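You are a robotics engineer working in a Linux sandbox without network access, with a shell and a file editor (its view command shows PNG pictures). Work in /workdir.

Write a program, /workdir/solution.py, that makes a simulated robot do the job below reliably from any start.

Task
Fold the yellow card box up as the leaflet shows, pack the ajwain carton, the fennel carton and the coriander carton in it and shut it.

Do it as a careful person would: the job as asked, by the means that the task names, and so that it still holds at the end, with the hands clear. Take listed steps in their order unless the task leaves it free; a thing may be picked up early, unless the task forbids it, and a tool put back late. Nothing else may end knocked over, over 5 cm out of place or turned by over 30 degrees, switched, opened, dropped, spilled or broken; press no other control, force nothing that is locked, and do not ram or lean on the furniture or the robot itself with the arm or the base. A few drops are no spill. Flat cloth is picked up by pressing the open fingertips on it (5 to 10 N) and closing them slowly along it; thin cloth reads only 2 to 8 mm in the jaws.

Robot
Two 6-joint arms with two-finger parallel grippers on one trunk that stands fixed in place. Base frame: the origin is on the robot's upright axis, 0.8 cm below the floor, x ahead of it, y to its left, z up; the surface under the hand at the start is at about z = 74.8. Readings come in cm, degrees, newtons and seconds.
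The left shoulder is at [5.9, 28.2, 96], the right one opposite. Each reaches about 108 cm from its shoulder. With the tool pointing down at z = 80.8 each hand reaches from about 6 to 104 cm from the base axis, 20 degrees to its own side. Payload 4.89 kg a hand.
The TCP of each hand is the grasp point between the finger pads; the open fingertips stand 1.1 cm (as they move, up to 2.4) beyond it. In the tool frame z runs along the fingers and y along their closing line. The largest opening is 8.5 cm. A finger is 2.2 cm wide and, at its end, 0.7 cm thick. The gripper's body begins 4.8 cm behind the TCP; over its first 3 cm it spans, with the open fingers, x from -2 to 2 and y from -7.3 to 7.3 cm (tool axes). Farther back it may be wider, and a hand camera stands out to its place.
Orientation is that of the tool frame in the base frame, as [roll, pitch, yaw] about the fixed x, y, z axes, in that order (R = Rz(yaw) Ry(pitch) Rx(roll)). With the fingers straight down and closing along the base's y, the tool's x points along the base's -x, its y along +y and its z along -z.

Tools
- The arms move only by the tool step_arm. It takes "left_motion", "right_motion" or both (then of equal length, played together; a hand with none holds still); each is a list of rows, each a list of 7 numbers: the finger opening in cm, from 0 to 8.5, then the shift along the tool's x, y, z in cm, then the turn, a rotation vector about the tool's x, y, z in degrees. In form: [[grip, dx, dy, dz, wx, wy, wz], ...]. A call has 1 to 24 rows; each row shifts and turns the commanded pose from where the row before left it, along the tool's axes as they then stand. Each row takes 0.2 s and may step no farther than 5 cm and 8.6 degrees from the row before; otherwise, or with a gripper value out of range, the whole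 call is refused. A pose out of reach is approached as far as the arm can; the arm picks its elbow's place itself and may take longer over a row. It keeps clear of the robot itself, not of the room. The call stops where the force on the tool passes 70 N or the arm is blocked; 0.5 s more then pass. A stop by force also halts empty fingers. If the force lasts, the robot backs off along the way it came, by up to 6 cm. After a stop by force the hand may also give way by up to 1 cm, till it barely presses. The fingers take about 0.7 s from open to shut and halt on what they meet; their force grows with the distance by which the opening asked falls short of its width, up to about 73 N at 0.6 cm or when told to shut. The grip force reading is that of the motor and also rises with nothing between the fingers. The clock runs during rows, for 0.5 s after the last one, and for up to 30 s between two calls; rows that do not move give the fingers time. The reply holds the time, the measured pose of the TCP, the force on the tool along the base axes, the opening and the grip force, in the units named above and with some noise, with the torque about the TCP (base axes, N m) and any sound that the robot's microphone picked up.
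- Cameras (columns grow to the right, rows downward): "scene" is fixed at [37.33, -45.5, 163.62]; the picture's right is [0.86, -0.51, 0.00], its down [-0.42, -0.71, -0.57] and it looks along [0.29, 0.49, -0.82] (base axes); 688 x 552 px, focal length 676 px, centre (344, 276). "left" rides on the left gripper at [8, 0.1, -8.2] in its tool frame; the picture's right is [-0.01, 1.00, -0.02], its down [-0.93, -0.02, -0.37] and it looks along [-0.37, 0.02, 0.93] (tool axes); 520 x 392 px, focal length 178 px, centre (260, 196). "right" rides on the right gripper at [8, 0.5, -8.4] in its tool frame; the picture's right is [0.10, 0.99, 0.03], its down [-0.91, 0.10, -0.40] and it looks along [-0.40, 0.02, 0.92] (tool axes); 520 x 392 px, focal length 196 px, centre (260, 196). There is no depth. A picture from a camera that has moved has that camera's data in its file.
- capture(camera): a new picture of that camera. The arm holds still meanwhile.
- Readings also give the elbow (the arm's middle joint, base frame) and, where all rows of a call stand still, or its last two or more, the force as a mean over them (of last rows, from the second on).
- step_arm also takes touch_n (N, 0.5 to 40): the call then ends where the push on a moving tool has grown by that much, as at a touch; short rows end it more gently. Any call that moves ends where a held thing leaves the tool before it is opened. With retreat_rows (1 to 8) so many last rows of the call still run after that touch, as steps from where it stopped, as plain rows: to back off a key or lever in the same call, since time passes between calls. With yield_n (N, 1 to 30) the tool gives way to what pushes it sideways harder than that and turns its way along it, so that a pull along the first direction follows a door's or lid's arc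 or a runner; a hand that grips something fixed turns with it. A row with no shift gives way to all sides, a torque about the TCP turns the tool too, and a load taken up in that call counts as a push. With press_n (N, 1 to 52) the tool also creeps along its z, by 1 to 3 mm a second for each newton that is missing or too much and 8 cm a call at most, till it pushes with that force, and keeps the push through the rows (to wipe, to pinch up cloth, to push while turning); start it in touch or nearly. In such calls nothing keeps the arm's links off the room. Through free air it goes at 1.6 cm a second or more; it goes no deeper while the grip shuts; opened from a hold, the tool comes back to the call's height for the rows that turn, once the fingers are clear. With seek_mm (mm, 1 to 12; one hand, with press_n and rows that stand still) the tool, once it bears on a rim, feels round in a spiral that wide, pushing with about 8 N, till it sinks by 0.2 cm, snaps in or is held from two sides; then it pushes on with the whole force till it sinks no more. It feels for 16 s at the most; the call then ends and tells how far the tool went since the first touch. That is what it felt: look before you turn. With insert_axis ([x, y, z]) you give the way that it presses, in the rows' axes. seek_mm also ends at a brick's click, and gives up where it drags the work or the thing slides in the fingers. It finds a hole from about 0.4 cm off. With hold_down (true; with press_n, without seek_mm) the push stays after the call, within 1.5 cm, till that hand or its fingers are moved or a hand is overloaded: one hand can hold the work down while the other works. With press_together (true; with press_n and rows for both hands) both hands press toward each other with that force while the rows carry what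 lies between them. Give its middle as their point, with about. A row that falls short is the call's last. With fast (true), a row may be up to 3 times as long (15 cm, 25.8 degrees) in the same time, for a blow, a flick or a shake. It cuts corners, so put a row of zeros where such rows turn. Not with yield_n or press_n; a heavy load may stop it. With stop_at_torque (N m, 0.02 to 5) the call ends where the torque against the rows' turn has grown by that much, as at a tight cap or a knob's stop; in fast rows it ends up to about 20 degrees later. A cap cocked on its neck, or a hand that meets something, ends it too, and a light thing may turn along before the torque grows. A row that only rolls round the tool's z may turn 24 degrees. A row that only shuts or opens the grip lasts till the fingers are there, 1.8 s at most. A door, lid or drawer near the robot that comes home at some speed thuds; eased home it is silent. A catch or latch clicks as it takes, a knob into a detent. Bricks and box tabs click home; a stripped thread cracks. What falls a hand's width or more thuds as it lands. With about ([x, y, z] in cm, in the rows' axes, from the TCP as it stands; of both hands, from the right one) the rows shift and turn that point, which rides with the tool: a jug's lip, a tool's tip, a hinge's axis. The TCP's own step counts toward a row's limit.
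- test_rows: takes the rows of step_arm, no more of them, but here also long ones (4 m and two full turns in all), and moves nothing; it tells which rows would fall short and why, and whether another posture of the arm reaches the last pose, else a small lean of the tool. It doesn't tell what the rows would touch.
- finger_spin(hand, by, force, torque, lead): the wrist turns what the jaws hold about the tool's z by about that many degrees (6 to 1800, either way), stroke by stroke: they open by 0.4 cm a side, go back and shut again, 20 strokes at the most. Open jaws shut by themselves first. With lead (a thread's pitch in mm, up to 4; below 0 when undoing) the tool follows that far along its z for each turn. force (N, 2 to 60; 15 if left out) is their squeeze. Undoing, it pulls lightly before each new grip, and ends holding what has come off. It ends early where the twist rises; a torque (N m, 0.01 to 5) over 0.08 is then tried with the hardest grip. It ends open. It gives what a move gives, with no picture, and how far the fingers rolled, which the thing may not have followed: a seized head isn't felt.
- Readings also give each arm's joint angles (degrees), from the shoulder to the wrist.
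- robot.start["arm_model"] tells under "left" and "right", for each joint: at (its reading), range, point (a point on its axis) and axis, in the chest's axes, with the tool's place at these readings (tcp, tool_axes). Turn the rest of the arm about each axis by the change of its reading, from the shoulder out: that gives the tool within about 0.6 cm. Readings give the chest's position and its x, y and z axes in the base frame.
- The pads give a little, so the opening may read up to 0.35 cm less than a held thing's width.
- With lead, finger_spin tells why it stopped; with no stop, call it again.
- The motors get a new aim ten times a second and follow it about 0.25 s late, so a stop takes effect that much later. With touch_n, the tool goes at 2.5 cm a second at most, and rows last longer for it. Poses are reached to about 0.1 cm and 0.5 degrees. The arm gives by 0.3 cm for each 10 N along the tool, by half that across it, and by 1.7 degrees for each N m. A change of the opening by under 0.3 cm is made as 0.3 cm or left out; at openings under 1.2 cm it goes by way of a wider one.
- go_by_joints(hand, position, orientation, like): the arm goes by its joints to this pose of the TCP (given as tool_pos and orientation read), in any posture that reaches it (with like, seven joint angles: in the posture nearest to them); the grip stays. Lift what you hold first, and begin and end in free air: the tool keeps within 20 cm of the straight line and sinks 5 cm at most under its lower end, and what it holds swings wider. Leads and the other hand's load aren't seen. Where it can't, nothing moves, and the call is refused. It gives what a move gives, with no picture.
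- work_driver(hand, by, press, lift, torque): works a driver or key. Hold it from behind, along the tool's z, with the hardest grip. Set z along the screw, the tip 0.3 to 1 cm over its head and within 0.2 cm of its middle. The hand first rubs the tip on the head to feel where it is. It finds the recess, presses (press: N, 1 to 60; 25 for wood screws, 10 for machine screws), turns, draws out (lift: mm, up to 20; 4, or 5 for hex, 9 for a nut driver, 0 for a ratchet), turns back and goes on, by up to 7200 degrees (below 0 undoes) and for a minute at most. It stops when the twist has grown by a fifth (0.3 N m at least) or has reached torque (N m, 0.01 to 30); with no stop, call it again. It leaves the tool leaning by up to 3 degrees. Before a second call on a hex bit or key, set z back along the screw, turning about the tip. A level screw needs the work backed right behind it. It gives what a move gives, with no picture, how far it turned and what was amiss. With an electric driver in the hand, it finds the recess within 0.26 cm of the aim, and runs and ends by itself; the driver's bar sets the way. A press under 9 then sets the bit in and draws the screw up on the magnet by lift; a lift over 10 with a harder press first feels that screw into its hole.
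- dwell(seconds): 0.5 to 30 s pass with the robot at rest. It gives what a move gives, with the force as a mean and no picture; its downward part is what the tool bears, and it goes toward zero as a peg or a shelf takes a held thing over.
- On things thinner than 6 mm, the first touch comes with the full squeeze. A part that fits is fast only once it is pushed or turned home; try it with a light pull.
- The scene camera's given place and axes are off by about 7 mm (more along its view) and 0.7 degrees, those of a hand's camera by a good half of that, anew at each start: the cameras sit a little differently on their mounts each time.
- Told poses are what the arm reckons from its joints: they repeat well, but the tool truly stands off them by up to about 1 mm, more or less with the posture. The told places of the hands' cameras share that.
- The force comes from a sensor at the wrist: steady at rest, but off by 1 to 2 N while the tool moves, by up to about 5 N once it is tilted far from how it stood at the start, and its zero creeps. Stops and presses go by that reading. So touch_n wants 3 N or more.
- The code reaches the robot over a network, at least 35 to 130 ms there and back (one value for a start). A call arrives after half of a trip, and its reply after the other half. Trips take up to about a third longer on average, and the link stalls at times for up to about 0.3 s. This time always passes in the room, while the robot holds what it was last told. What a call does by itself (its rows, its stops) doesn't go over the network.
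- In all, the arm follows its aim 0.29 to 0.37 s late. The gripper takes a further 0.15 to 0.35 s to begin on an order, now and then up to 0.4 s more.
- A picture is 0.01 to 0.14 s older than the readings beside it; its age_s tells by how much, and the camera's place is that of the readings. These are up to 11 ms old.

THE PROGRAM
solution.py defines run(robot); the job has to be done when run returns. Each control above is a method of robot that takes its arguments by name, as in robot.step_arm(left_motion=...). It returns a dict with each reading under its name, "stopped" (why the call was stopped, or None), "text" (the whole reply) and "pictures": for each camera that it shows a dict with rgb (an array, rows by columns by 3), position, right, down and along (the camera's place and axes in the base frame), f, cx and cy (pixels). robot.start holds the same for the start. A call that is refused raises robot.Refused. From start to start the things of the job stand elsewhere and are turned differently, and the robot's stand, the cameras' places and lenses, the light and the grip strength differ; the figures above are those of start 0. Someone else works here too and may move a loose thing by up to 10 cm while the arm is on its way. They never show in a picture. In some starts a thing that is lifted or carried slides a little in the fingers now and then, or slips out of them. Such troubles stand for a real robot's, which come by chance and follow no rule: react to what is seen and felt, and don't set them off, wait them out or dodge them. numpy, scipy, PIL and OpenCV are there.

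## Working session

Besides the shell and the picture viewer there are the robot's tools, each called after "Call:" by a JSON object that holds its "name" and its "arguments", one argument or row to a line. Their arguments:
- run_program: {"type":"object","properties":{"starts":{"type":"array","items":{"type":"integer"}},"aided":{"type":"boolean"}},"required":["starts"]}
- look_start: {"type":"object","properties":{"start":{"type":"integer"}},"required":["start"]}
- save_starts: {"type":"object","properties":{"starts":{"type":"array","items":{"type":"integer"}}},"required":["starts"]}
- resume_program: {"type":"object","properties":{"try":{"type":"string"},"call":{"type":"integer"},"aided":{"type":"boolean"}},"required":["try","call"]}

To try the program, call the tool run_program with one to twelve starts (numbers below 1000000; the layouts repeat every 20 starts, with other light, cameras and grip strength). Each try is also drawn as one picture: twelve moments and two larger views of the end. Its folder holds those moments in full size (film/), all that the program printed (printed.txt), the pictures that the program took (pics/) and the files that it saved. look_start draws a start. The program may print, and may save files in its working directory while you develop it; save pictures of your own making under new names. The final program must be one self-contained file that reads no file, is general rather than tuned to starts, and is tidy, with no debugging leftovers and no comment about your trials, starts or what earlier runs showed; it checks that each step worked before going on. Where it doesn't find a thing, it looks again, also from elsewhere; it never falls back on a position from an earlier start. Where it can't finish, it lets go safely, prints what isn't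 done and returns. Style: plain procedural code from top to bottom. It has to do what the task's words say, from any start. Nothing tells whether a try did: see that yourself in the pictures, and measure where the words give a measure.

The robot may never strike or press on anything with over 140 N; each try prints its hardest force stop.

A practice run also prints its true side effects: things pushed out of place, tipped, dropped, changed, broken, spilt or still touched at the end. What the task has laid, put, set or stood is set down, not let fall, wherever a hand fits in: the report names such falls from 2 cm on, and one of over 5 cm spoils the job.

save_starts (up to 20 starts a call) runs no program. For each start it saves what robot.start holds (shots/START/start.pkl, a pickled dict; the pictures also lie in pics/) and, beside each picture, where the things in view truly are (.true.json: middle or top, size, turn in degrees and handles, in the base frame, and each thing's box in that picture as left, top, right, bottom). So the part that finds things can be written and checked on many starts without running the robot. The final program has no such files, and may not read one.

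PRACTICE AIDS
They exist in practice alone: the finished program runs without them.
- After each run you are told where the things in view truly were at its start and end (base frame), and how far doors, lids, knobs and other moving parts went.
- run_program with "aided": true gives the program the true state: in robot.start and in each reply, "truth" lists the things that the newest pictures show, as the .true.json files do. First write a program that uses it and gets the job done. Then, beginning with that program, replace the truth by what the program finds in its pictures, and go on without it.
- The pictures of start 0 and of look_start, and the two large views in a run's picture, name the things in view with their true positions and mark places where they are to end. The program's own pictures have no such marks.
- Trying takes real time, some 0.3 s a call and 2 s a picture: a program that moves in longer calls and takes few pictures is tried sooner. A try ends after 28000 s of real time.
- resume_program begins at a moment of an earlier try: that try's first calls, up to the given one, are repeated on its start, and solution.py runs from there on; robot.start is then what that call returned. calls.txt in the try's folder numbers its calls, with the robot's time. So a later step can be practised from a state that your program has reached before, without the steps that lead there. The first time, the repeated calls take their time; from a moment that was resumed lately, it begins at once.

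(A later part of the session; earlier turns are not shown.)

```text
truly, at the start (base frame, cm): yellow card box middle [60.9, 25.9, 74.3], turned -24.0 degrees; ajwain carton middle [84.9, -6.6, 75.3], turned 125.0 degrees; yellow card box inside top [60.9, 26.0, 74.4], turned -24.0 degrees; fennel carton middle [62.5, -9.9, 75.3], turned 26.0 degrees; coriander carton middle [71.0, 3.5, 75.3], turned -126.0 degrees; yellow card box left side middle [50.3, 30.6, 74.3], turned to 0.0 degrees (shut 90.0, open 0.0); yellow card box left back ear middle [54.8, 40.6, 74.3], turned to 0.0 degrees (shut 90.0, open 0.0); yellow card box left front ear middle [45.7, 20.3, 74.3], turned to -0.0 degrees (shut 90.0, open 0.0); yellow card box back wall middle [65.3, 36.0, 74.3], turned to -0.0 degrees (shut 90.0, open 0.0); yellow card box front wall middle [56.4, 15.7, 74.3], turned to -0.0 degrees (shut 90.0, open 0.0); yellow card box wall top middle [55.3, 13.2, 74.3], turned to -0.0 degrees (shut 90.0, open 0.0); yellow card box left lid wing middle [60.1, 50.2, 74.3], turned to 0.0 degrees (shut 90.0, open 0.0); yellow card box inner wall middle [54.2, 10.8, 74.3], turned to 0.0 degrees (shut 90.0, open 0.0); yellow card box right side middle [71.4, 21.2, 74.3], turned to 0.0 degrees (shut 90.0, open 0.0); yellow card box lid middle [69.6, 45.7, 74.3], turned to 0.0 degrees (shut 90.0, open 0.0); yellow card box right back ear middle [75.9, 31.3, 74.3], turned to 0.0 degrees (shut 90.0, open 0.0)
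truly, at the end (base frame, cm): yellow card box back wall middle [60.9, 29.9, 76.7], turned to 87.2 degrees (shut 90.0, open 0.0); yellow card box lid middle [61.3, 21.9, 79.2], turned to 91.7 degrees (shut 90.0, open 0.0); yellow card box left lid wing middle [52.5, 21.1, 77.4], turned to 88.0 degrees (shut 90.0, open 0.0); yellow card box left side middle [52.1, 20.7, 76.7], turned to 90.0 degrees (shut 90.0, open 0.0); yellow card box right side middle [70.4, 21.5, 76.7], turned to 89.7 degrees (shut 90.0, open 0.0); yellow card box wall top middle [61.6, 12.8, 79.1], turned to 88.2 degrees (shut 90.0, open 0.0); yellow card box lid flap middle [61.6, 13.6, 77.4], turned to 87.7 degrees (shut 90.0, open 0.0); yellow card box front wall middle [61.7, 12.5, 76.7], turned to 89.4 degrees (shut 90.0, open 0.0); leaflet middle [96.3, 38.7, 87.4], turned -76.0 degrees
truly, parts that move: yellow card box left side turns from 90 (shut) to 0 (open) degrees: 0 at the start, 0 to 136.4 on the way, 90 at the end; yellow card box left back ear turns from 90 (shut) to 0 (open) degrees: 0 at the start, -4 to 136.9 on the way, 89.4 at the end; yellow card box left front ear turns from 90 (shut) to 0 (open) degrees: -0 at the start, -4 to 135.7 on the way, 89.6 at the end; yellow card box back wall turns from 90 (shut) to 0 (open) degrees: -0 at the start, -0.1 to 90.5 on the way, 87.2 at the end; yellow card box front wall turns from 90 (shut) to 0 (open) degrees: -0 at the start, -0 to 98.2 on the way, 89.4 at the end; yellow card box wall top turns from 90 (shut) to 0 (open) degrees: -0 at the start, -0 to 98.5 on the way, 88.2 at the end; yellow card box left lid wing turns from 90 (shut) to 0 (open) degrees: 0 at the start, -0.1 to 151.3 on the way, 88 at the end; yellow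 card box inner wall turns from 90 (shut) to 0 (open) degrees: 0 at the start, -1.6 to 110.6 on the way, 90.9 at the end
The box is folded, packed and shut.

start 156: the program ran to its end; ended at 736 s after 405 calls; force stops 0; side effects: none; picture: runs/075_start156/film.png
truly, at the start (base frame, cm): yellow card box middle [78.1, 31.7, 73.9], turned -5.0 degrees; ajwain carton middle [65.8, 4.2, 74.8], turned -170.0 degrees; yellow card box inside top [78.1, 31.9, 74.0], turned -5.0 degrees; fennel carton middle [74.6, -16.0, 74.8], turned 174.0 degrees; coriander carton middle [76.5, 0.6, 74.8], turned -79.0 degrees; yellow card box left back ear middle [67.6, 43.7, 73.9], turned to 0.0 degrees (shut 90.0, open 0.0); yellow card box left side middle [66.6, 32.7, 73.9], turned to 0.0 degrees (shut 90.0, open 0.0); yellow card box left lid wing middle [69.5, 54.5, 73.9], turned to 0.0 degrees (shut 90.0, open 0.0); yellow card box back wall middle [79.1, 42.7, 73.9], turned to -0.0 degrees (shut 90.0, open 0.0); yellow card box left front ear middle [65.6, 21.5, 73.9], turned to -0.0 degrees (shut 90.0, open 0.0); yellow card box lid middle [80.0, 53.3, 73.9], turned to 0.0 degrees (shut 90.0, open 0.0); yellow card box front wall middle [77.1, 20.7, 73.9], turned to -0.0 degrees (shut 90.0, open 0.0); yellow card box wall top middle [76.9, 17.9, 73.9], turned to -0.0 degrees (shut 90.0, open 0.0); yellow card box lid flap middle [80.9, 63.3, 73.9], turned to 0.0 degrees (shut 90.0, open 0.0); yellow card box inner wall middle [76.7, 15.3, 73.9], turned to 0.0 degrees (shut 90.0, open 0.0); yellow card box right back ear middle [90.6, 41.7, 73.9], turned to 0.0 degrees (shut 90.0, open 0.0)
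truly, at the end (base frame, cm): yellow card box back wall middle [68.2, 20.8, 76.3], turned to 87.2 degrees (shut 90.0, open 0.0); yellow card box lid middle [69.2, 12.8, 78.9], turned to 91.5 degrees (shut 90.0, open 0.0); yellow card box left lid wing middle [60.5, 11.3, 77.0], turned to 88.5 degrees (shut 90.0, open 0.0); yellow card box left side middle [60.2, 10.9, 76.3], turned to 89.9 degrees (shut 90.0, open 0.0); yellow card box right side middle [78.3, 13.2, 76.3], turned to 90.8 degrees (shut 90.0, open 0.0)
truly, parts that move: yellow card box left back ear turns from 90 (shut) to 0 (open) degrees: 0 at the start, -4.2 to 136.2 on the way, 89.4 at the end; yellow card box left side turns from 90 (shut) to 0 (open) degrees: 0 at the start, 0 to 136.5 on the way, 89.9 at the end; yellow card box left lid wing turns from 90 (shut) to 0 (open) degrees: 0 at the start, -0.4 to 151.8 on the way, 88.5 at the end; yellow card box back wall turns from 90 (shut) to 0 (open) degrees: -0 at the start, -0 to 90.5 on the way, 87.2 at the end; yellow card box left front ear turns from 90 (shut) to 0 (open) degrees: -0 at the start, -4.2 to 136 on the way, 89.6 at the end; yellow card box lid turns from 90 (shut) to 0 (open) degrees: 0 at the start, -2.4 to 91.5 on the way, 91.5 at the end; yellow card box front wall turns from 90 (shut) to 0 (open) degrees: -0 at the start, -0 to 98 on the way, 89.4 at the end; yellow card box wall top turns from 90 (shut) to 0 (open) degrees: -0 at the start, -0 to 98.5 on the way, 88.8 at the end
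The box is folded, packed and shut.

start 158: the program ran to its end; ended at 622 s after 335 calls; force stops 0; side effects: none; picture: runs/075_start158/film.png
truly, at the start (base frame, cm): yellow card box middle [73.4, 5.9, 74.7], turned 8.0 degrees; ajwain carton middle [78.1, -22.9, 75.6], turned -96.0 degrees; yellow card box inside top [73.4, 6.1, 74.9], turned 8.0 degrees; fennel carton middle [64.8, -24.6, 75.6], turned 29.0 degrees; coriander carton middle [56.5, -16.7, 75.6], turned 94.0 degrees; yellow card box left back ear middle [60.5, 15.2, 74.7], turned to 0.0 degrees (shut 90.0, open 0.0); yellow card box left side middle [62.0, 4.3, 74.7], turned to 0.0 degrees (shut 90.0, open 0.0); yellow card box left lid wing middle [59.9, 26.2, 74.7], turned to 0.0 degrees (shut 90.0, open 0.0); yellow card box back wall middle [71.9, 16.9, 74.7], turned to -0.0 degrees (shut 90.0, open 0.0); yellow card box left front ear middle [63.5, -6.8, 74.7], turned to -0.0 degrees (shut 90.0, open 0.0); yellow card box lid middle [70.4, 27.3, 74.7], turned to 0.0 degrees (shut 90.0, open 0.0); yellow card box inner wall middle [75.7, -10.4, 74.7], turned to 0.0 degrees (shut 90.0, open 0.0); yellow card box wall top middle [75.3, -7.8, 74.7], turned to -0.0 degrees (shut 90.0, open 0.0); yellow card box front wall middle [75.0, -5.1, 74.7], turned to -0.0 degrees (shut 90.0, open 0.0); yellow card box lid flap middle [69.1, 37.3, 74.7], turned to 0.0 degrees (shut 90.0, open 0.0); yellow card box right back ear middle [83.3, 18.4, 74.7], turned to 0.0 degrees (shut 90.0, open 0.0)
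truly, at the end (base frame, cm): yellow card box back wall middle [70.9, 14.7, 77.2], turned to 87.3 degrees (shut 90.0, open 0.0); yellow card box lid middle [72.1, 6.7, 79.6], turned to 91.9 degrees (shut 90.0, open 0.0); yellow card box left lid wing middle [63.5, 5.1, 77.8], turned to 89.4 degrees (shut 90.0, open 0.0); yellow card box left side middle [63.1, 4.6, 77.2], turned to 89.7 degrees (shut 90.0, open 0.0)
truly, parts that move: yellow card box left back ear turns from 90 (shut) to 0 (open) degrees: 0 at the start, -4.6 to 136.6 on the way, 89.4 at the end; yellow card box left side turns from 90 (shut) to 0 (open) degrees: 0 at the start, 0 to 136.7 on the way, 89.7 at the end; yellow card box left lid wing turns from 90 (shut) to 0 (open) degrees: 0 at the start, -0.7 to 151.5 on the way, 89.4 at the end; yellow card box back wall turns from 90 (shut) to 0 (open) degrees: -0 at the start, -0.2 to 90.5 on the way, 87.3 at the end; yellow card box left front ear turns from 90 (shut) to 0 (open) degrees: -0 at the start, -4.6 to 137.7 on the way, 89.6 at the end; yellow card box lid turns from 90 (shut) to 0 (open) degrees: 0 at the start, -1.2 to 91.9 on the way, 91.9 at the end; yellow card box inner wall turns from 90 (shut) to 0 (open) degrees: 0 at the start, 0 to 118 on the way, 90.4 at the end; yellow card box wall top turns from 90 (shut) to 0 (open) degrees: -0 at the start, -0 to 98.5 on the way, 88.8 at the end
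The box is folded, packed and shut.
```

```bash
cd /workdir && mkdir -p old/dev_b && cp dev/{m,v,p,s,dbg}.py old/dev_b/ && cat dev/m.py dev/p.py
```

```text
"""Folds the yellow card box in the leaflet's order, packs the three spice cartons in it and shuts it."""
import re

import cv2
import numpy as np
from scipy.spatial.transform import Rotation

HANDS = {"left": 1, "right": -1}
DOWN = np.diag([-1.0, 1.0, -1.0])
UP = np.array([0.0, 0.0, 1.0])
# What is known so far: the newest readings, the commanded poses, the box, the cartons and the table.
S = {}


def vec(*v):
    return np.array(v, float)


def sind(a):
    return np.sin(np.radians(a))


def cosd(a):
    return np.cos(np.radians(a))


def turned(degrees):
    """Places and directions on the table are complex numbers, x + iy."""
    return np.exp(1j * np.radians(degrees))


def rot(degrees):
    return Rotation.from_rotvec(np.radians(degrees)).as_matrix()


def turn_between(a, b):
    return np.degrees(Rotation.from_matrix(a.T @ b).as_rotvec())


def aim(spin, lean_x=0.0, lean_y=0.0):
    """Tool axes: fingers down, spun about the upright, the wrist leaning toward +x and +y."""
    return rot(vec(-lean_y, lean_x, 0)) @ rot(UP * spin) @ DOWN


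def aim_of(axes):
    swing = np.cross(UP, -axes[:, 2])
    size = np.linalg.norm(swing)
    swing = swing / max(size, 1e-9) * np.degrees(np.arctan2(size, -axes[2, 2]))
    twist = rot(swing).T @ axes @ DOWN
    return vec(np.degrees(np.arctan2(twist[1, 0], twist[0, 0])), swing[1], -swing[0])


def tip_length(grip):
    return np.interp(grip, [0, 1, 2, 3, 4, 5, 6, 7, 8.5], [2.37, 2.4, 2.38, 2.32, 2.22, 2.06, 1.86, 1.6, 1.07])


def measured(hand):
    r = S["reply"]
    return vec(*r[hand + "_tool_pos"]), Rotation.from_euler("xyz", r[hand + "_orientation"], degrees=True).as_matrix()


def force(hand):
    return vec(*S["reply"][hand + "_ft_force"])


def begin(robot):
    S.update(robot=robot, reply=robot.start, events="", mount=dict.fromkeys(MOUNT, 0.0),
             cartons={}, felt={}, blocked=[], carrier=None, crease=None)
    S["pose"] = {h: (*measured(h), opening(h)) for h in HANDS}
    if "arm_model" not in robot.start: return  # DEV
    S["shoulder"] = {h: vec(*robot.start["chest position"]) + robot.start["arm_model"][h]["point"][0] for h in HANDS}


def steps(hand, waypoints, stride):
    """Splits the way into rows, enough of them for the fingers to be there too at each waypoint."""
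    start, out = S["pose"][hand], []
    for end in waypoints:
        a, b = aim_of(start[1]), aim_of(end[1])
        n = int(np.ceil(max(np.linalg.norm(end[0] - start[0]) / stride, np.linalg.norm(b - a) / 8.4) - 1e-6))
        fingers = abs(end[2] - start[2])
        n = max(n, int(3 + fingers / 2.5) if n and fingers > 1.6 else 1)
        while True:
            axes = [aim(*(a + (b - a) * k / n)) for k in range(n + 1)]
            if max(np.linalg.norm(turn_between(p, q)) for p, q in zip(axes, axes[1:])) < 8.55:
                break
            n += 1
        out += [(start[0] + (end[0] - start[0]) * k / n, axes[k], end[2]) for k in range(1, n + 1)]
        start = end
    return out


def opening(hand):
    return float(np.clip(S["reply"][hand + "_opening"], 0, 8.5))


def hand_spheres(pose):
    """Balls (centre and radius) that cover a hand: first its two fingers, then knuckles, body, camera and wrist."""
    p, axes, grip = pose
    tip = tip_length(grip)
    finger = [(grip / 2 + 0.4, tip - 0.8, 1.35), (grip / 2 + 0.6, tip - 2.7, 1.5), (grip / 2 + 1.8, tip - 4.8, 1.9),
              (grip / 4 + 3.8, tip / 2 - 6, 1.6), (5.8, -7.5, 1.5), (grip / 4 + 1, -5, 2)]
    balls = vec(*[(0, side * y, z, r) for y, z, r in finger for side in (1, -1)], (0, 0, -9.5, 4.2), (0, 0, -14, 4.2),
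                (0, 0, -19, 4.2), (0, 0, -24, 6), (8.3, 0, -9.3, 2.8), (-5, 0, -9, 1.8))
    return np.c_[p + balls[:, :3] @ axes.T, balls[:, 3]]


def clearance(pose):
    """How far the gripper's knuckles, camera and wrist stay above the table."""
    balls = hand_spheres(pose)[8:]
    return (balls[:, 2] - balls[:, 3]).min() - S["origin"][2]


def move(paths, stride=4.8, **options):
    """Takes the hands through their waypoints (TCP, axes, opening); returns why it stopped, if it did."""
    for _ in range(60):
        tracks = {h: steps(h, w, stride) for h, w in paths.items() if w}
        if not tracks:
            return None
        for track in tracks.values():
            if min(map(clearance, track)) < 0.5:
                raise RuntimeError("a hand would come too near the table")
        n = min(24, max(map(len, tracks.values())))
        rows = {}
        for h, track in tracks.items():
            track += [track[-1]] * (n - len(track))
            rows[h + "_motion"] = [[float(v) for v in (b[2], *(a[1].T @ (b[0] - a[0])), *turn_between(a[1], b[1]))]
                                   for a, b in zip([S["pose"][h]] + track, track[:n])]
        S["reply"] = S["robot"].step_arm(**rows, **options)
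        S["events"] += S["reply"]["text"]
        sounds()  # DEV
        short = re.search(r"out of reach.*?row (\d+).*", S["reply"]["text"])
        stop = S["reply"]["stopped"]
        if short:
            n = int(short.group(1))
            log("SHORT", short.group(0))  # DEV
        for h, track in tracks.items():
            S["pose"][h] = track[n - 1]
            lag = np.linalg.norm(measured(h)[0] - S["pose"][h][0]) - 0.05 * np.linalg.norm(force(h))
            if lag > 0.3 and not stop and "press_n" not in options: log("LAG", h, round(lag, 2), S["reply"]["time"])  # DEV
            if lag > 0.8 or f"{h} hand out of reach" in S["reply"]["text"]:
                resync(h)
        if stop:
            row = re.search(r"row (\d+)", stop)
            n = int(row.group(1)) - 1 if row else n - 1
            for h, track in tracks.items():
                S["pose"][h] = (*measured(h), track[n][2])
            if "changed by as much" not in stop: log("STOP", stop[:70])  # DEV
            if "held thing left" not in stop:
                return stop
        if short:
            return short.group(0)
        paths = {h: track[n:] for h, track in tracks.items()}
    return "kept stopping"


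def go(paths, stride=4.8, **options):
    """A move that has to run to its end, or to a touch if one is asked for; returns whether it touched."""
    stop = move(paths, stride, **options)
    if stop and not ("touch_n" in options and "changed by as much" in stop):
        raise RuntimeError("a move was cut short: " + stop)
    return bool(stop)


def wait(seconds):
    S["reply"] = S["robot"].dwell(seconds=seconds)


def resync(hand):
    S["pose"][hand] = (*measured(hand), S["pose"][hand][2])


def world(p):
    return S["origin"] + S["axes"] @ vec(*p)


def local(p):
    return S["axes"].T @ (p - S["origin"])


def tip_pose(p, way, grip, finger=0):
    """The pose that puts the fingertips' middle (or the inner edge of finger +1 or -1) at p of the box frame."""
    axes = S["axes"] @ aim(*way)
    return world(p) - axes @ vec(0, finger * grip / 2, tip_length(grip)), axes, grip


def tip_now(hand, finger=0):
    p, axes = measured(hand)
    grip = max(0.0, S["reply"][hand + "_opening"])
    return local(p + axes @ vec(0, finger * grip / 2, tip_length(grip)))


def shifted(hand, by, grip=None):
    p, axes, g = S["pose"][hand]
    return p + S["axes"] @ vec(*by), axes, g if grip is None else grip


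def hold_down(hand, newtons, path=None):
    """Presses straight down, along the path if there is one, and keeps pressing."""
    down = S["pose"][hand][1].T @ -UP
    go({hand: path or [S["pose"][hand]] * 2}, press_n=newtons, hold_down=True, insert_axis=[float(v) for v in down])
    resync(hand)


def lift(hand, by=9.0):
    resync(hand)
    go({hand: [shifted(hand, UP * by)]})
    resync(hand)


def lookout(hand, ahead=58, aside=38, spin=0):
    return vec(ahead, HANDS[hand] * aside, S["box"]["z"] + 32), aim(HANDS[hand] * spin), 8.5


def seek_box(loose={}):
    """Looks for the box from high up, from one place after another."""
    for ahead, aside, spin in ((58, 32, 0), (60, 24, -70), (68, 45, -30), (48, 30, 30)):
        go({hand: [lookout(hand, ahead, aside, spin)] for hand in HANDS})
        if locate_box(pictures(*HANDS), loose):
            return
    raise RuntimeError("the box is not to be seen")


def seek_carton(name):
    for ahead, aside, spin in ((64, 12, -70), (48, 25, 0), (72, 30, 40), (62, -8, -90), (56, 40, -110)):
        go({"left": [lookout("left", 55, 55)], "right": [lookout("right", ahead, aside, spin)]})
        if locate_carton(pictures("right"), name):
            return
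    raise RuntimeError(f"the {name} carton is not to be seen")


def survey():
    """Finds the blank, the table's height and edges, the leaflet and the cartons, and how the cameras sit."""
    set_box(dict(thing="box", x=65, y=10, z=74.0, yaw=0, **dict.fromkeys(CREASES, 0.0)))
    shots = [view(hand, S["robot"].start["pictures"][hand]) for hand in HANDS]
    for left, right in (((60, 40, 0), (50, 26, 0)), ((58, 28, -70), (64, 16, -70))):
        go({"left": [lookout("left", *left)], "right": [lookout("right", *right)]})
        shots += pictures(*HANDS)
    set_box(best_fit(shots, search(shots, S["box"]), dict(x=3, y=3, z=2, yaw=6)))
    if not locate_box(shots, {"z": 1, **MOUNT}):
        seek_box({"z": 2})
    hand, other = sorted(HANDS, key=lambda h: np.linalg.norm(S["shoulder"][h] - S["origin"]))
    above = lambda z: tip_pose((0, 3, z), (-S["box"]["yaw"] - 50 * HANDS[hand], 0, 0), 4)
    go({hand: [above(12), above(2.5)], other: [lookout(other)]})
    if not go({hand: [above(-2)]}, 0.2, touch_n=4):
        raise RuntimeError("the table is not where it was seen")
    set_box({**S["box"], "z": S["box"]["z"] + tip_now(hand)[2] - CARD})
    set_box(fit(shots, S["box"], {"x": 2, "y": 2, "yaw": 6, **MOUNT}, (8, 5, 3, 2, 2)))
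    go({hand: [above(15), lookout(hand)]})
    survey_table(shots)
    for name in CARTONS:
        if not locate_carton(shots[1::2], name):
            seek_carton(name)
    if not locate_box(pictures(*HANDS)):
        seek_box()


def slack(hand, pose, shift=0j, turn=1 + 0j):
    """What a pose leaves to spare of the arm's reach, the wrist's roll and the gap to the leaflet, once it is turned and shifted."""
    p, axes, _ = pose
    shoulder, along = S["shoulder"][hand], complex(*axes[:2, 2]) * turn
    wrist = shift + turn * complex(*p[:2]) - 24.2 * along - complex(*shoulder[:2])
    ahead = np.sqrt(np.maximum(abs(wrist) ** 2 - 13.4 ** 2, 1))
    heading = wrist / (ahead - 13.4j * HANDS[hand])
    last_link = -axes[2, 2] + 1j * (along / heading).real
    stretch = abs(ahead + 1j * (p[2] - 24.2 * axes[2, 2] - shoulder[2]) - 10 * last_link / abs(last_link))
    spin = turned(aim_of(axes)[0]) * turn
    across, closing = ((complex(*axis[:2]) * turn / heading).imag for axis in axes.T[:2])
    roll = np.angle(spin, deg=True) + np.angle((closing - 1j * across) / spin, deg=True)
    gaps = [leaflet_gap(shift + turn * complex(x, y), z - S["box"]["z"]) - radius for x, y, z, radius in hand_spheres(pose)]
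    return np.min([81 - stretch, stretch - 18, (174 - abs(roll)) / 2] + gaps, 0)


def carton_pose(carton, way, height, grip):
    """The pose with the fingertips on either side of a carton, that high above its foot."""
    axes = aim(*way)
    return vec(carton["x"], carton["y"], carton["z"] + height) - axes[:, 2] * tip_length(carton["width"]), axes, grip


def carton_outline(carton):
    corners = np.outer((1, -1), carton["length"] * vec(-0.5, 0, 0.5) + 0.5j * carton["width"]).ravel()
    return place(carton) + turned(carton["yaw"]) * corners


def choose_grasp(carton):
    options = []
    for hand, side in HANDS.items():
        toward = turned(np.angle(complex(*S["shoulder"][hand][:2]) - place(carton), deg=True))
        for spin in np.arange((carton["yaw"] + 130) % 180 - 130, 130, 180):
            for lean in (0, 4, 8, 12):
                way = (spin, lean * toward.real, lean * toward.imag)
                spare = min(slack(hand, carton_pose(carton, way, height, carton["width"] + 1.4)) for height in (0.95, 8))
                options.append((min(spare, 0.8) - 0.04 * lean - 0.001 * abs(spin + 40 * side) - 0.2 * side, hand, way))
    return max(options)[1:]


def make_room(hand, spots):
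    """A pose for the other hand that is out of the way while this one works at those spots."""
    other = "left" if hand == "right" else "right"
    return {other: [lookout(other, 55, max(40, max(np.imag(spots) * HANDS[other]) + 38))]}


def felt(hand, newtons):
    """Whether the fingers press that hard, by the mean of two readings."""
    first = S["reply"][hand + "_finger_force"]
    if first > newtons:
        wait(0.5)
    log(f"  grip {S['pose'][hand][2]:.2f} {first}", *[S["reply"][hand + "_finger_force"]] * (first > newtons))  # DEV
    return first + S["reply"][hand + "_finger_force"] > 2 * newtons


def pick_carton(name, tries):
    """Takes hold of a carton, closing in small steps till it is just felt and seen to come along; returns whether it did."""
    carton = S["cartons"][name]
    hand, way = choose_grasp(carton)
    hover = carton_pose(carton, way, 8, 8.5)
    high = hover[0] + UP * 10 + 0.05 * (S["shoulder"][hand] - hover[0]), *hover[1:]
    far = np.linalg.norm(hover[0] - S["pose"][hand][0]) > 12
    go({hand: [high] * int(far) + [hover], **make_room(hand, [place(carton), place(S["box"])])})
    if not locate_carton(pictures(hand), name):
        go({hand: [high]})
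        seek_carton(name)
        return False
    seen = S["cartons"][name]
    twist = (seen["yaw"] - way[0] + 90) % 180 - 90
    if abs(place(seen) - place(carton)) > 2 or abs(twist) > 12:
        return False
    at = lambda height, grip: carton_pose(seen, (way[0] + twist, *way[1:]), height, grip)
    wide = seen["width"] + 1.2
    go({hand: [at(8, wide), at(seen["height"] + 0.8, wide)]})
    shots, play, flat = pictures(hand), dict(x=0.3, y=0.3, z=0.2, yaw=2), seen["width"] > 3
    log("  near", name, round(agreement(shots, fit(shots, seen, play, (10, 6, 3))), 2))  # DEV
    if agreement(shots, fit(shots, seen, play, (10, 6, 3))) > 0.25 and not go({hand: [at(0.95, wide)]}, 0.5, touch_n=4):
        for grip in S["felt"].get(flat, seen["width"]) + np.arange(0.1, -0.5, -0.02):
            go({hand: [at(0.95, grip + 0.45), at(0.95, grip)]})
            if felt(hand, 0.45 + 0.07 * tries):
                go({hand: [at(2.5, grip)]})
                shots = pictures(hand)
                log("  raised", *[round(evidence(shots, fit(shots, {**seen, "z": seen["z"] + up}, play))) for up in (0, 1.55)], [round(u["centre"][2] - seen["z"], 1) for k, u in D["T"].items() if name in k])  # DEV
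                if best_fit(shots, [seen, {**seen, "z": seen["z"] + 1.55}], play)["z"] > seen["z"] + 0.8:
                    S["felt"][flat], S["carrier"] = grip, hand
                    return True
                go({hand: [at(0.95, grip)]}, 0.5, touch_n=4)
                break
    go({hand: [shifted(hand, (0, 0, 0), wide), at(8, wide)]})
    return False


def carrying(name, spot, spin, height):
    """The pose that holds the carried carton over a spot, the fingertips that high above the table."""
    there = {**S["cartons"][name], "x": spot.real, "y": spot.imag, "z": S["box"]["z"]}
    return carton_pose(there, (spin, 0, 0), height, S["pose"][S["carrier"]][2])


def set_down(name, spot, spin, floor=0.0):
    """Lowers the carried carton onto a spot and lets go; returns whether it is then seen to lie there."""
    hand = S["carrier"]
    log(f"  carried {S['reply'][hand + '_finger_force']}")  # DEV
    go({hand: [carrying(name, spot, spin, floor + 0.95)]}, 0.5, touch_n=4)
    S["carrier"], loose = None, S["pose"][hand][2] + 0.55
    go({hand: [shifted(hand, UP * up, grip) for up, grip in ((0, loose), (6, loose), (12, 8.5))]})
    if not locate_carton(pictures(hand), name):
        seek_carton(name)
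    miss = (place(S["cartons"][name]) - spot) / turned(spin)
    return abs(miss.real) < 1.5 and abs(miss.imag) < 0.6 and abs(sind(S["cartons"][name]["yaw"] - spin)) < 0.15


def room(needs, centre, turn):
    """What the box would leave to spare at other places: for the hands' poses, and for spots that have to be on the table."""
    poses, spots = needs
    by = turn / turned(S["box"]["yaw"])
    spare = [slack(hand, pose, centre - by * place(S["box"]), by) for hand, pose in poses]
    spare += [measure(centre + turn * spot) for spot in spots for measure in (on_table, leaflet_gap)]
    return np.min(spare + [(18 - abs(np.angle(turn, deg=True))) / 2, centre.imag + 4], 0)


def room_here(needs):
    return room(needs, place(S["box"]), turned(S["box"]["yaw"]))


def carton_room(centre, turn, names=CARTONS):
    return np.min([beside_blank((spot - centre) / turn) for name in names for spot in carton_outline(S["cartons"][name])], 0)


def best_place(needs, least_gap=-np.inf):
    """The place and turn for the box with enough to spare, at least that gap to the cartons and a short way to go."""
    x, y, yaw = (v.ravel() for v in np.mgrid[50:85:0.5, -5:30:1.0, -16:17:2.0])
    centre, turn = x + 1j * y, turned(yaw)
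    way = abs(centre - place(S["box"])) + 15 * abs(turn - turned(S["box"]["yaw"]))
    gap = carton_room(centre, turn)
    k = np.argmax(np.minimum(room(needs, centre, turn), 3) + 0.03 * np.clip(gap, -8, 5) - 0.02 * way - 100 * (gap < least_gap))
    return centre[k], turn[k]


def carton_gap(name, spots):
    """How far spots lie from the other cartons."""
    return np.min([abs(spots - p) for other in CARTONS if other != name for p in carton_outline(S["cartons"][other])], 0)


def parking_spot(name, centre, turn):
    """A spot for the carried carton that is clear of the blank, as that lies now and as it is to lie."""
    spots = GRID[::2, ::2].reshape(-1, 2) @ (1, 1j)
    clear = np.minimum(beside_blank((spots - centre) / turn) - 3, beside_blank((spots - place(S["box"])) / turned(S["box"]["yaw"])))
    spare = [on_table(spots) - 7, leaflet_gap(spots) - 12, clear - 7, carton_gap(name, spots) - 7.5]
    spare += [23 - abs(abs(spots - complex(*S["shoulder"][hand][:2])) - 62) for hand in ("right", S["carrier"])]
    score = 10 * np.minimum(np.min(spare, 0), 0) + np.minimum(clear, 20) - 0.1 * abs(spots - centre + 30j) - 10 * (spots.imag > centre.imag)
    return spots[score.argmax()]


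def still_free(hand, name, spot):
    """Looks whether the other cartons have stayed away from a spot."""
    gap, shots = carton_gap(name, spot), pictures(hand)
    for other, before in dict(S["cartons"]).items():
        if other != name and locate_carton(shots, other) and abs(place(S["cartons"][other]) - place(before)) > 13:
            S["cartons"][other] = before
    return carton_gap(name, spot) > min(gap, 7.5) - 1


def park_carton(name, centre, turn):
    spin = np.angle(-S["front"][1], deg=True)
    for tries in range(10):
        if pick_carton(name, tries):
            hand = S["carrier"]
            go({hand: [shifted(hand, UP * 1.7)]})
            for _ in range(3):
                spot = parking_spot(name, centre, turn)
                go({hand: [carrying(name, spot, spin, 4.2)]}, 2.5)
                if still_free(hand, name, spot):
                    break
            there = set_down(name, spot, spin)
            if still_free(hand, name, spot) and there:
                return
    raise RuntimeError(f"the {name} carton could not be put aside")


def push_arcs():
    """Pushes with two fingertips on an edge, which the blank follows without slipping: the spot and inward direction
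    of the edge, and the shift and turn of the box frame along the way."""
    edges = [(-19.05j, 1j), (33.71j, -1j), (12.64 + 23j, -1), (-12.64 + 23j, 1)]
    for name, side in (("far side", 1), ("near side", -1)):
        if S["box"][name] < 3:
            edges += [(complex(side * 13.92, y), -side) for y in (-8, -1, 6.5)]
    middle, gyration, travel = 7j, 17.5, np.r_[0:8:1.0, 8:29:2.0]
    rows = [(spot, inward, inward * turned(slant), spot + 1j * inward * offset - middle)
            for spot, inward in edges for slant in (-12, 0, 12) for offset in (-2.5, 0, 2.5)]
    spot, inward, way, arm = np.array(rows).T[..., None]
    angle = (np.conj(arm) * way).imag / gyration ** 2 * travel
    turn = np.exp(1j * angle)
    return spot, inward, middle + way * travel * np.exp(0.5j * angle) * np.sinc(angle / 2 / np.pi) - turn * middle, turn


def blank_room(centre, turn):
    """How far the sliding blank is from the leaflet, the cartons and from tipping off the table."""
    corners = [complex(side * x, y) for side in (1, -1) for x, y in ((8.8, -19), (13.8, -14), (14, 12), (12.7, 28), (7, 33.7))]
    foot, out = S["leaflet"]
    spare = [leaflet_gap(centre + turn * corner) for corner in corners]
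    spare += [beside_blank((foot + end * out - centre) / turn) for end in (-21.5j, 21.5j)]
    middle = centre + 6.5j * turn
    return np.min(spare + [carton_room(centre, turn), on_table(middle) - 6, 25 - ((middle - foot) / out).imag], 0)


def pusher_room(spot, across):
    """What each hand has to spare at the spots, its fingers spread along the given direction, both on the table or both beyond it."""
    fingers = np.array([spot + 4 * across, spot - 4 * across])
    inside = on_table(fingers)
    spare = [np.maximum(inside.min(0) - 1.8, -inside.max(0) - 3.5), *(leaflet_gap(fingers) - 2)]
    spare += [leaflet_gap(spot + knuckle * across, 4) - 3 for knuckle in (7, -7)]
    spare += [abs(fingers - p).min(0) - 3.5 for carton in S["cartons"].values() for p in carton_outline(carton)]
    spare += [abs(spot - blocked) - 5 for blocked in S["blocked"]] + [spot.real - 24.5]
    left, right = (abs(spot - complex(*S["shoulder"][hand][:2])) for hand in HANDS)
    return np.array([np.min(spare + [89.5 - own, own - 28.5, other - 36], 0) for own, other in ((left, right), (right, left))])


def plan_push(needs, goal, goal_turn):
    """The first of a short series of pushes to a place with enough room: the hand, its spots and its ways; None if there is none."""
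    spot, inward, shift, twist = push_arcs()
    start, start_turn = place(S["box"]), turned(S["box"]["yaw"])
    enough, margin = min(room(needs, goal, goal_turn), 3) - 0.8, min(blank_room(start, start_turn) - 0.1, 1)
    beam, visited = [(start, start_turn, 0, None)], []
    for depth in range(10):
        centre, turn = (np.array([node[k] for node in beam])[:, None, None] for k in (0, 1))
        centre, turn = centre + turn * shift, turn * twist
        able = pusher_room(centre + turn * (spot - 1.4 * inward), 1j * inward * turn) > min(depth, 0.7)
        able = np.logical_and.accumulate(able & (blank_room(centre, turn) > margin), -1)
        nodes = np.argwhere(able.any(0))
        centre, turn = centre[able.any(0)], turn[able.any(0)]
        cost = abs(centre - goal + 6.5j * (turn - goal_turn)) + 30 * abs(np.angle(turn / goal_turn))
        near = np.flatnonzero(cost < 25)
        spare = np.minimum(room(needs, centre[near], turn[near]), carton_room(centre[near], turn[near]) - 1.5)
        cost[near] = np.where(spare > enough, -100 - 3 * np.minimum(spare, 3.5), cost[near])
        effort = np.array([node[2] for node in beam])[nodes[:, 0]] + 0.15 * nodes[:, 2]
        cost += effort
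        cells = np.round(centre / 3) + 1000 * np.round(np.angle(turn) / 0.15)
        order = np.argsort(cost)
        order = order[~np.isin(cells[order], visited) | (cost[order] < 0)]
        chosen = order[np.sort(np.unique(cells[order], return_index=True)[1])[:100]]
        visited += list(cells[chosen])
        beam = [(centre[k], turn[k], effort[k], beam[parent][3] or (arc, step, able[:, parent, arc, step]))
                for k, (parent, arc, step) in zip(chosen, nodes[chosen])]
        if not beam:
            return None
        if cost.min() < 0:
            arc, step, hands = beam[0][3]
            turns = start_turn * twist[arc, :step + 1]
            spots = start + start_turn * shift[arc, :step + 1] + turns * (spot[arc] - 1.1 * inward[arc])
            hand = max(np.array(list(HANDS))[hands], key=lambda h: HANDS[h] * (spots.imag.mean() - 5))
            S["depth"] = depth + 1  # DEV
            S["planned"] = start + start_turn * shift[arc, step], turns[-1]  # DEV
            return str(hand), spots, turns * inward[arc]
    return None


def push_blank(hand, spots, inward):
    spins = np.degrees(np.unwrap(np.angle(inward)))
    spins -= 180 * np.round(spins.mean() / 180)
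    at = lambda spot, spin, z: (vec(spot.real, spot.imag, S["box"]["z"] + z + tip_length(7)), aim(spin), 7)
    first, last = spots[0] - 0.7 * inward[0], spots[-1] - 0.4 * inward[-1]
    home = complex(*S["shoulder"][hand][:2]) - spots
    home *= 0.18 * (1 - 55 / abs(home))
    go({hand: [at(first + home[0], spins[0], 16), at(first, spins[0], 6)], **make_room(hand, spots)})
    before = S["box"]
    if not locate_box(pictures(*HANDS)) or abs(place(S["box"]) - place(before)) + abs(S["box"]["yaw"] - before["yaw"]) / 4 < 1.5:
        go({hand: [at(first, spins[0], 1)]})
        go({hand: [at(first, spins[0], -1)]}, 0.25, touch_n=3)
        press = {"press_n": 4} if on_table(first) > 0 else {}
        rep(f"down {on_table(first):.1f}", hand)  # DEV
        go({hand: [at(spot, spin, tip_now(hand)[2]) for spot, spin in zip(spots, spins)]}, 1.5, **press)
        rep("pushed", hand)  # DEV
        resync(hand)
        go({hand: [at(last, spins[-1], 0.3), at(last, spins[-1], 6), at(last + home[-1], spins[-1], 16)]})
        log("  planned", np.round(S["planned"][0], 1), round(np.angle(S["planned"][1], deg=True)), S["depth"], hand)  # DEV


def place_blank():
    """Slides the blank to where both hands can work on it, after moving cartons that lie in the way.
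    The ends of a push that is cut short, or that doesn't move the blank, stay barred for later ones."""
    for tries in range(16):
        needs = blank_needs()
        goal = best_place(needs)
        here = place(S["box"]), turned(S["box"]["yaw"])
        placed = room(needs, *here) > min(room(needs, *goal), 3) - 1.5 - 0.08 * tries
        log("  room", np.round(room(needs, *here), 1), np.round(room(needs, *goal), 1), goal[0], round(np.angle(goal[1], deg=True)))  # DEV
        in_way = [name for name in CARTONS if carton_room(*(here if placed else goal), [name]) < (2.5 if placed else 4.5)]
        if placed and not in_way:
            return
        push = not in_way and plan_push(needs, *goal)
        if in_way:
            park_carton(in_way[0], *(here if placed else goal))
        elif push:
            S["blocked"] += [push[1][0], push[1][-1]]
            push_blank(*push)
        elif S["blocked"]:
            del S["blocked"][:2]
        else:
            park_carton(min(CARTONS, key=lambda name: carton_room(*here, [name])), *goal)
        seek_box()
        if push and abs(place(S["box"]) - here[0]) + 15 * abs(turned(S["box"]["yaw"]) - here[1]) > 0.25 * abs(push[1][-1] - push[1][0]):
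            del S["blocked"][-2:]
    raise RuntimeError("the blank could not be brought within reach")
```

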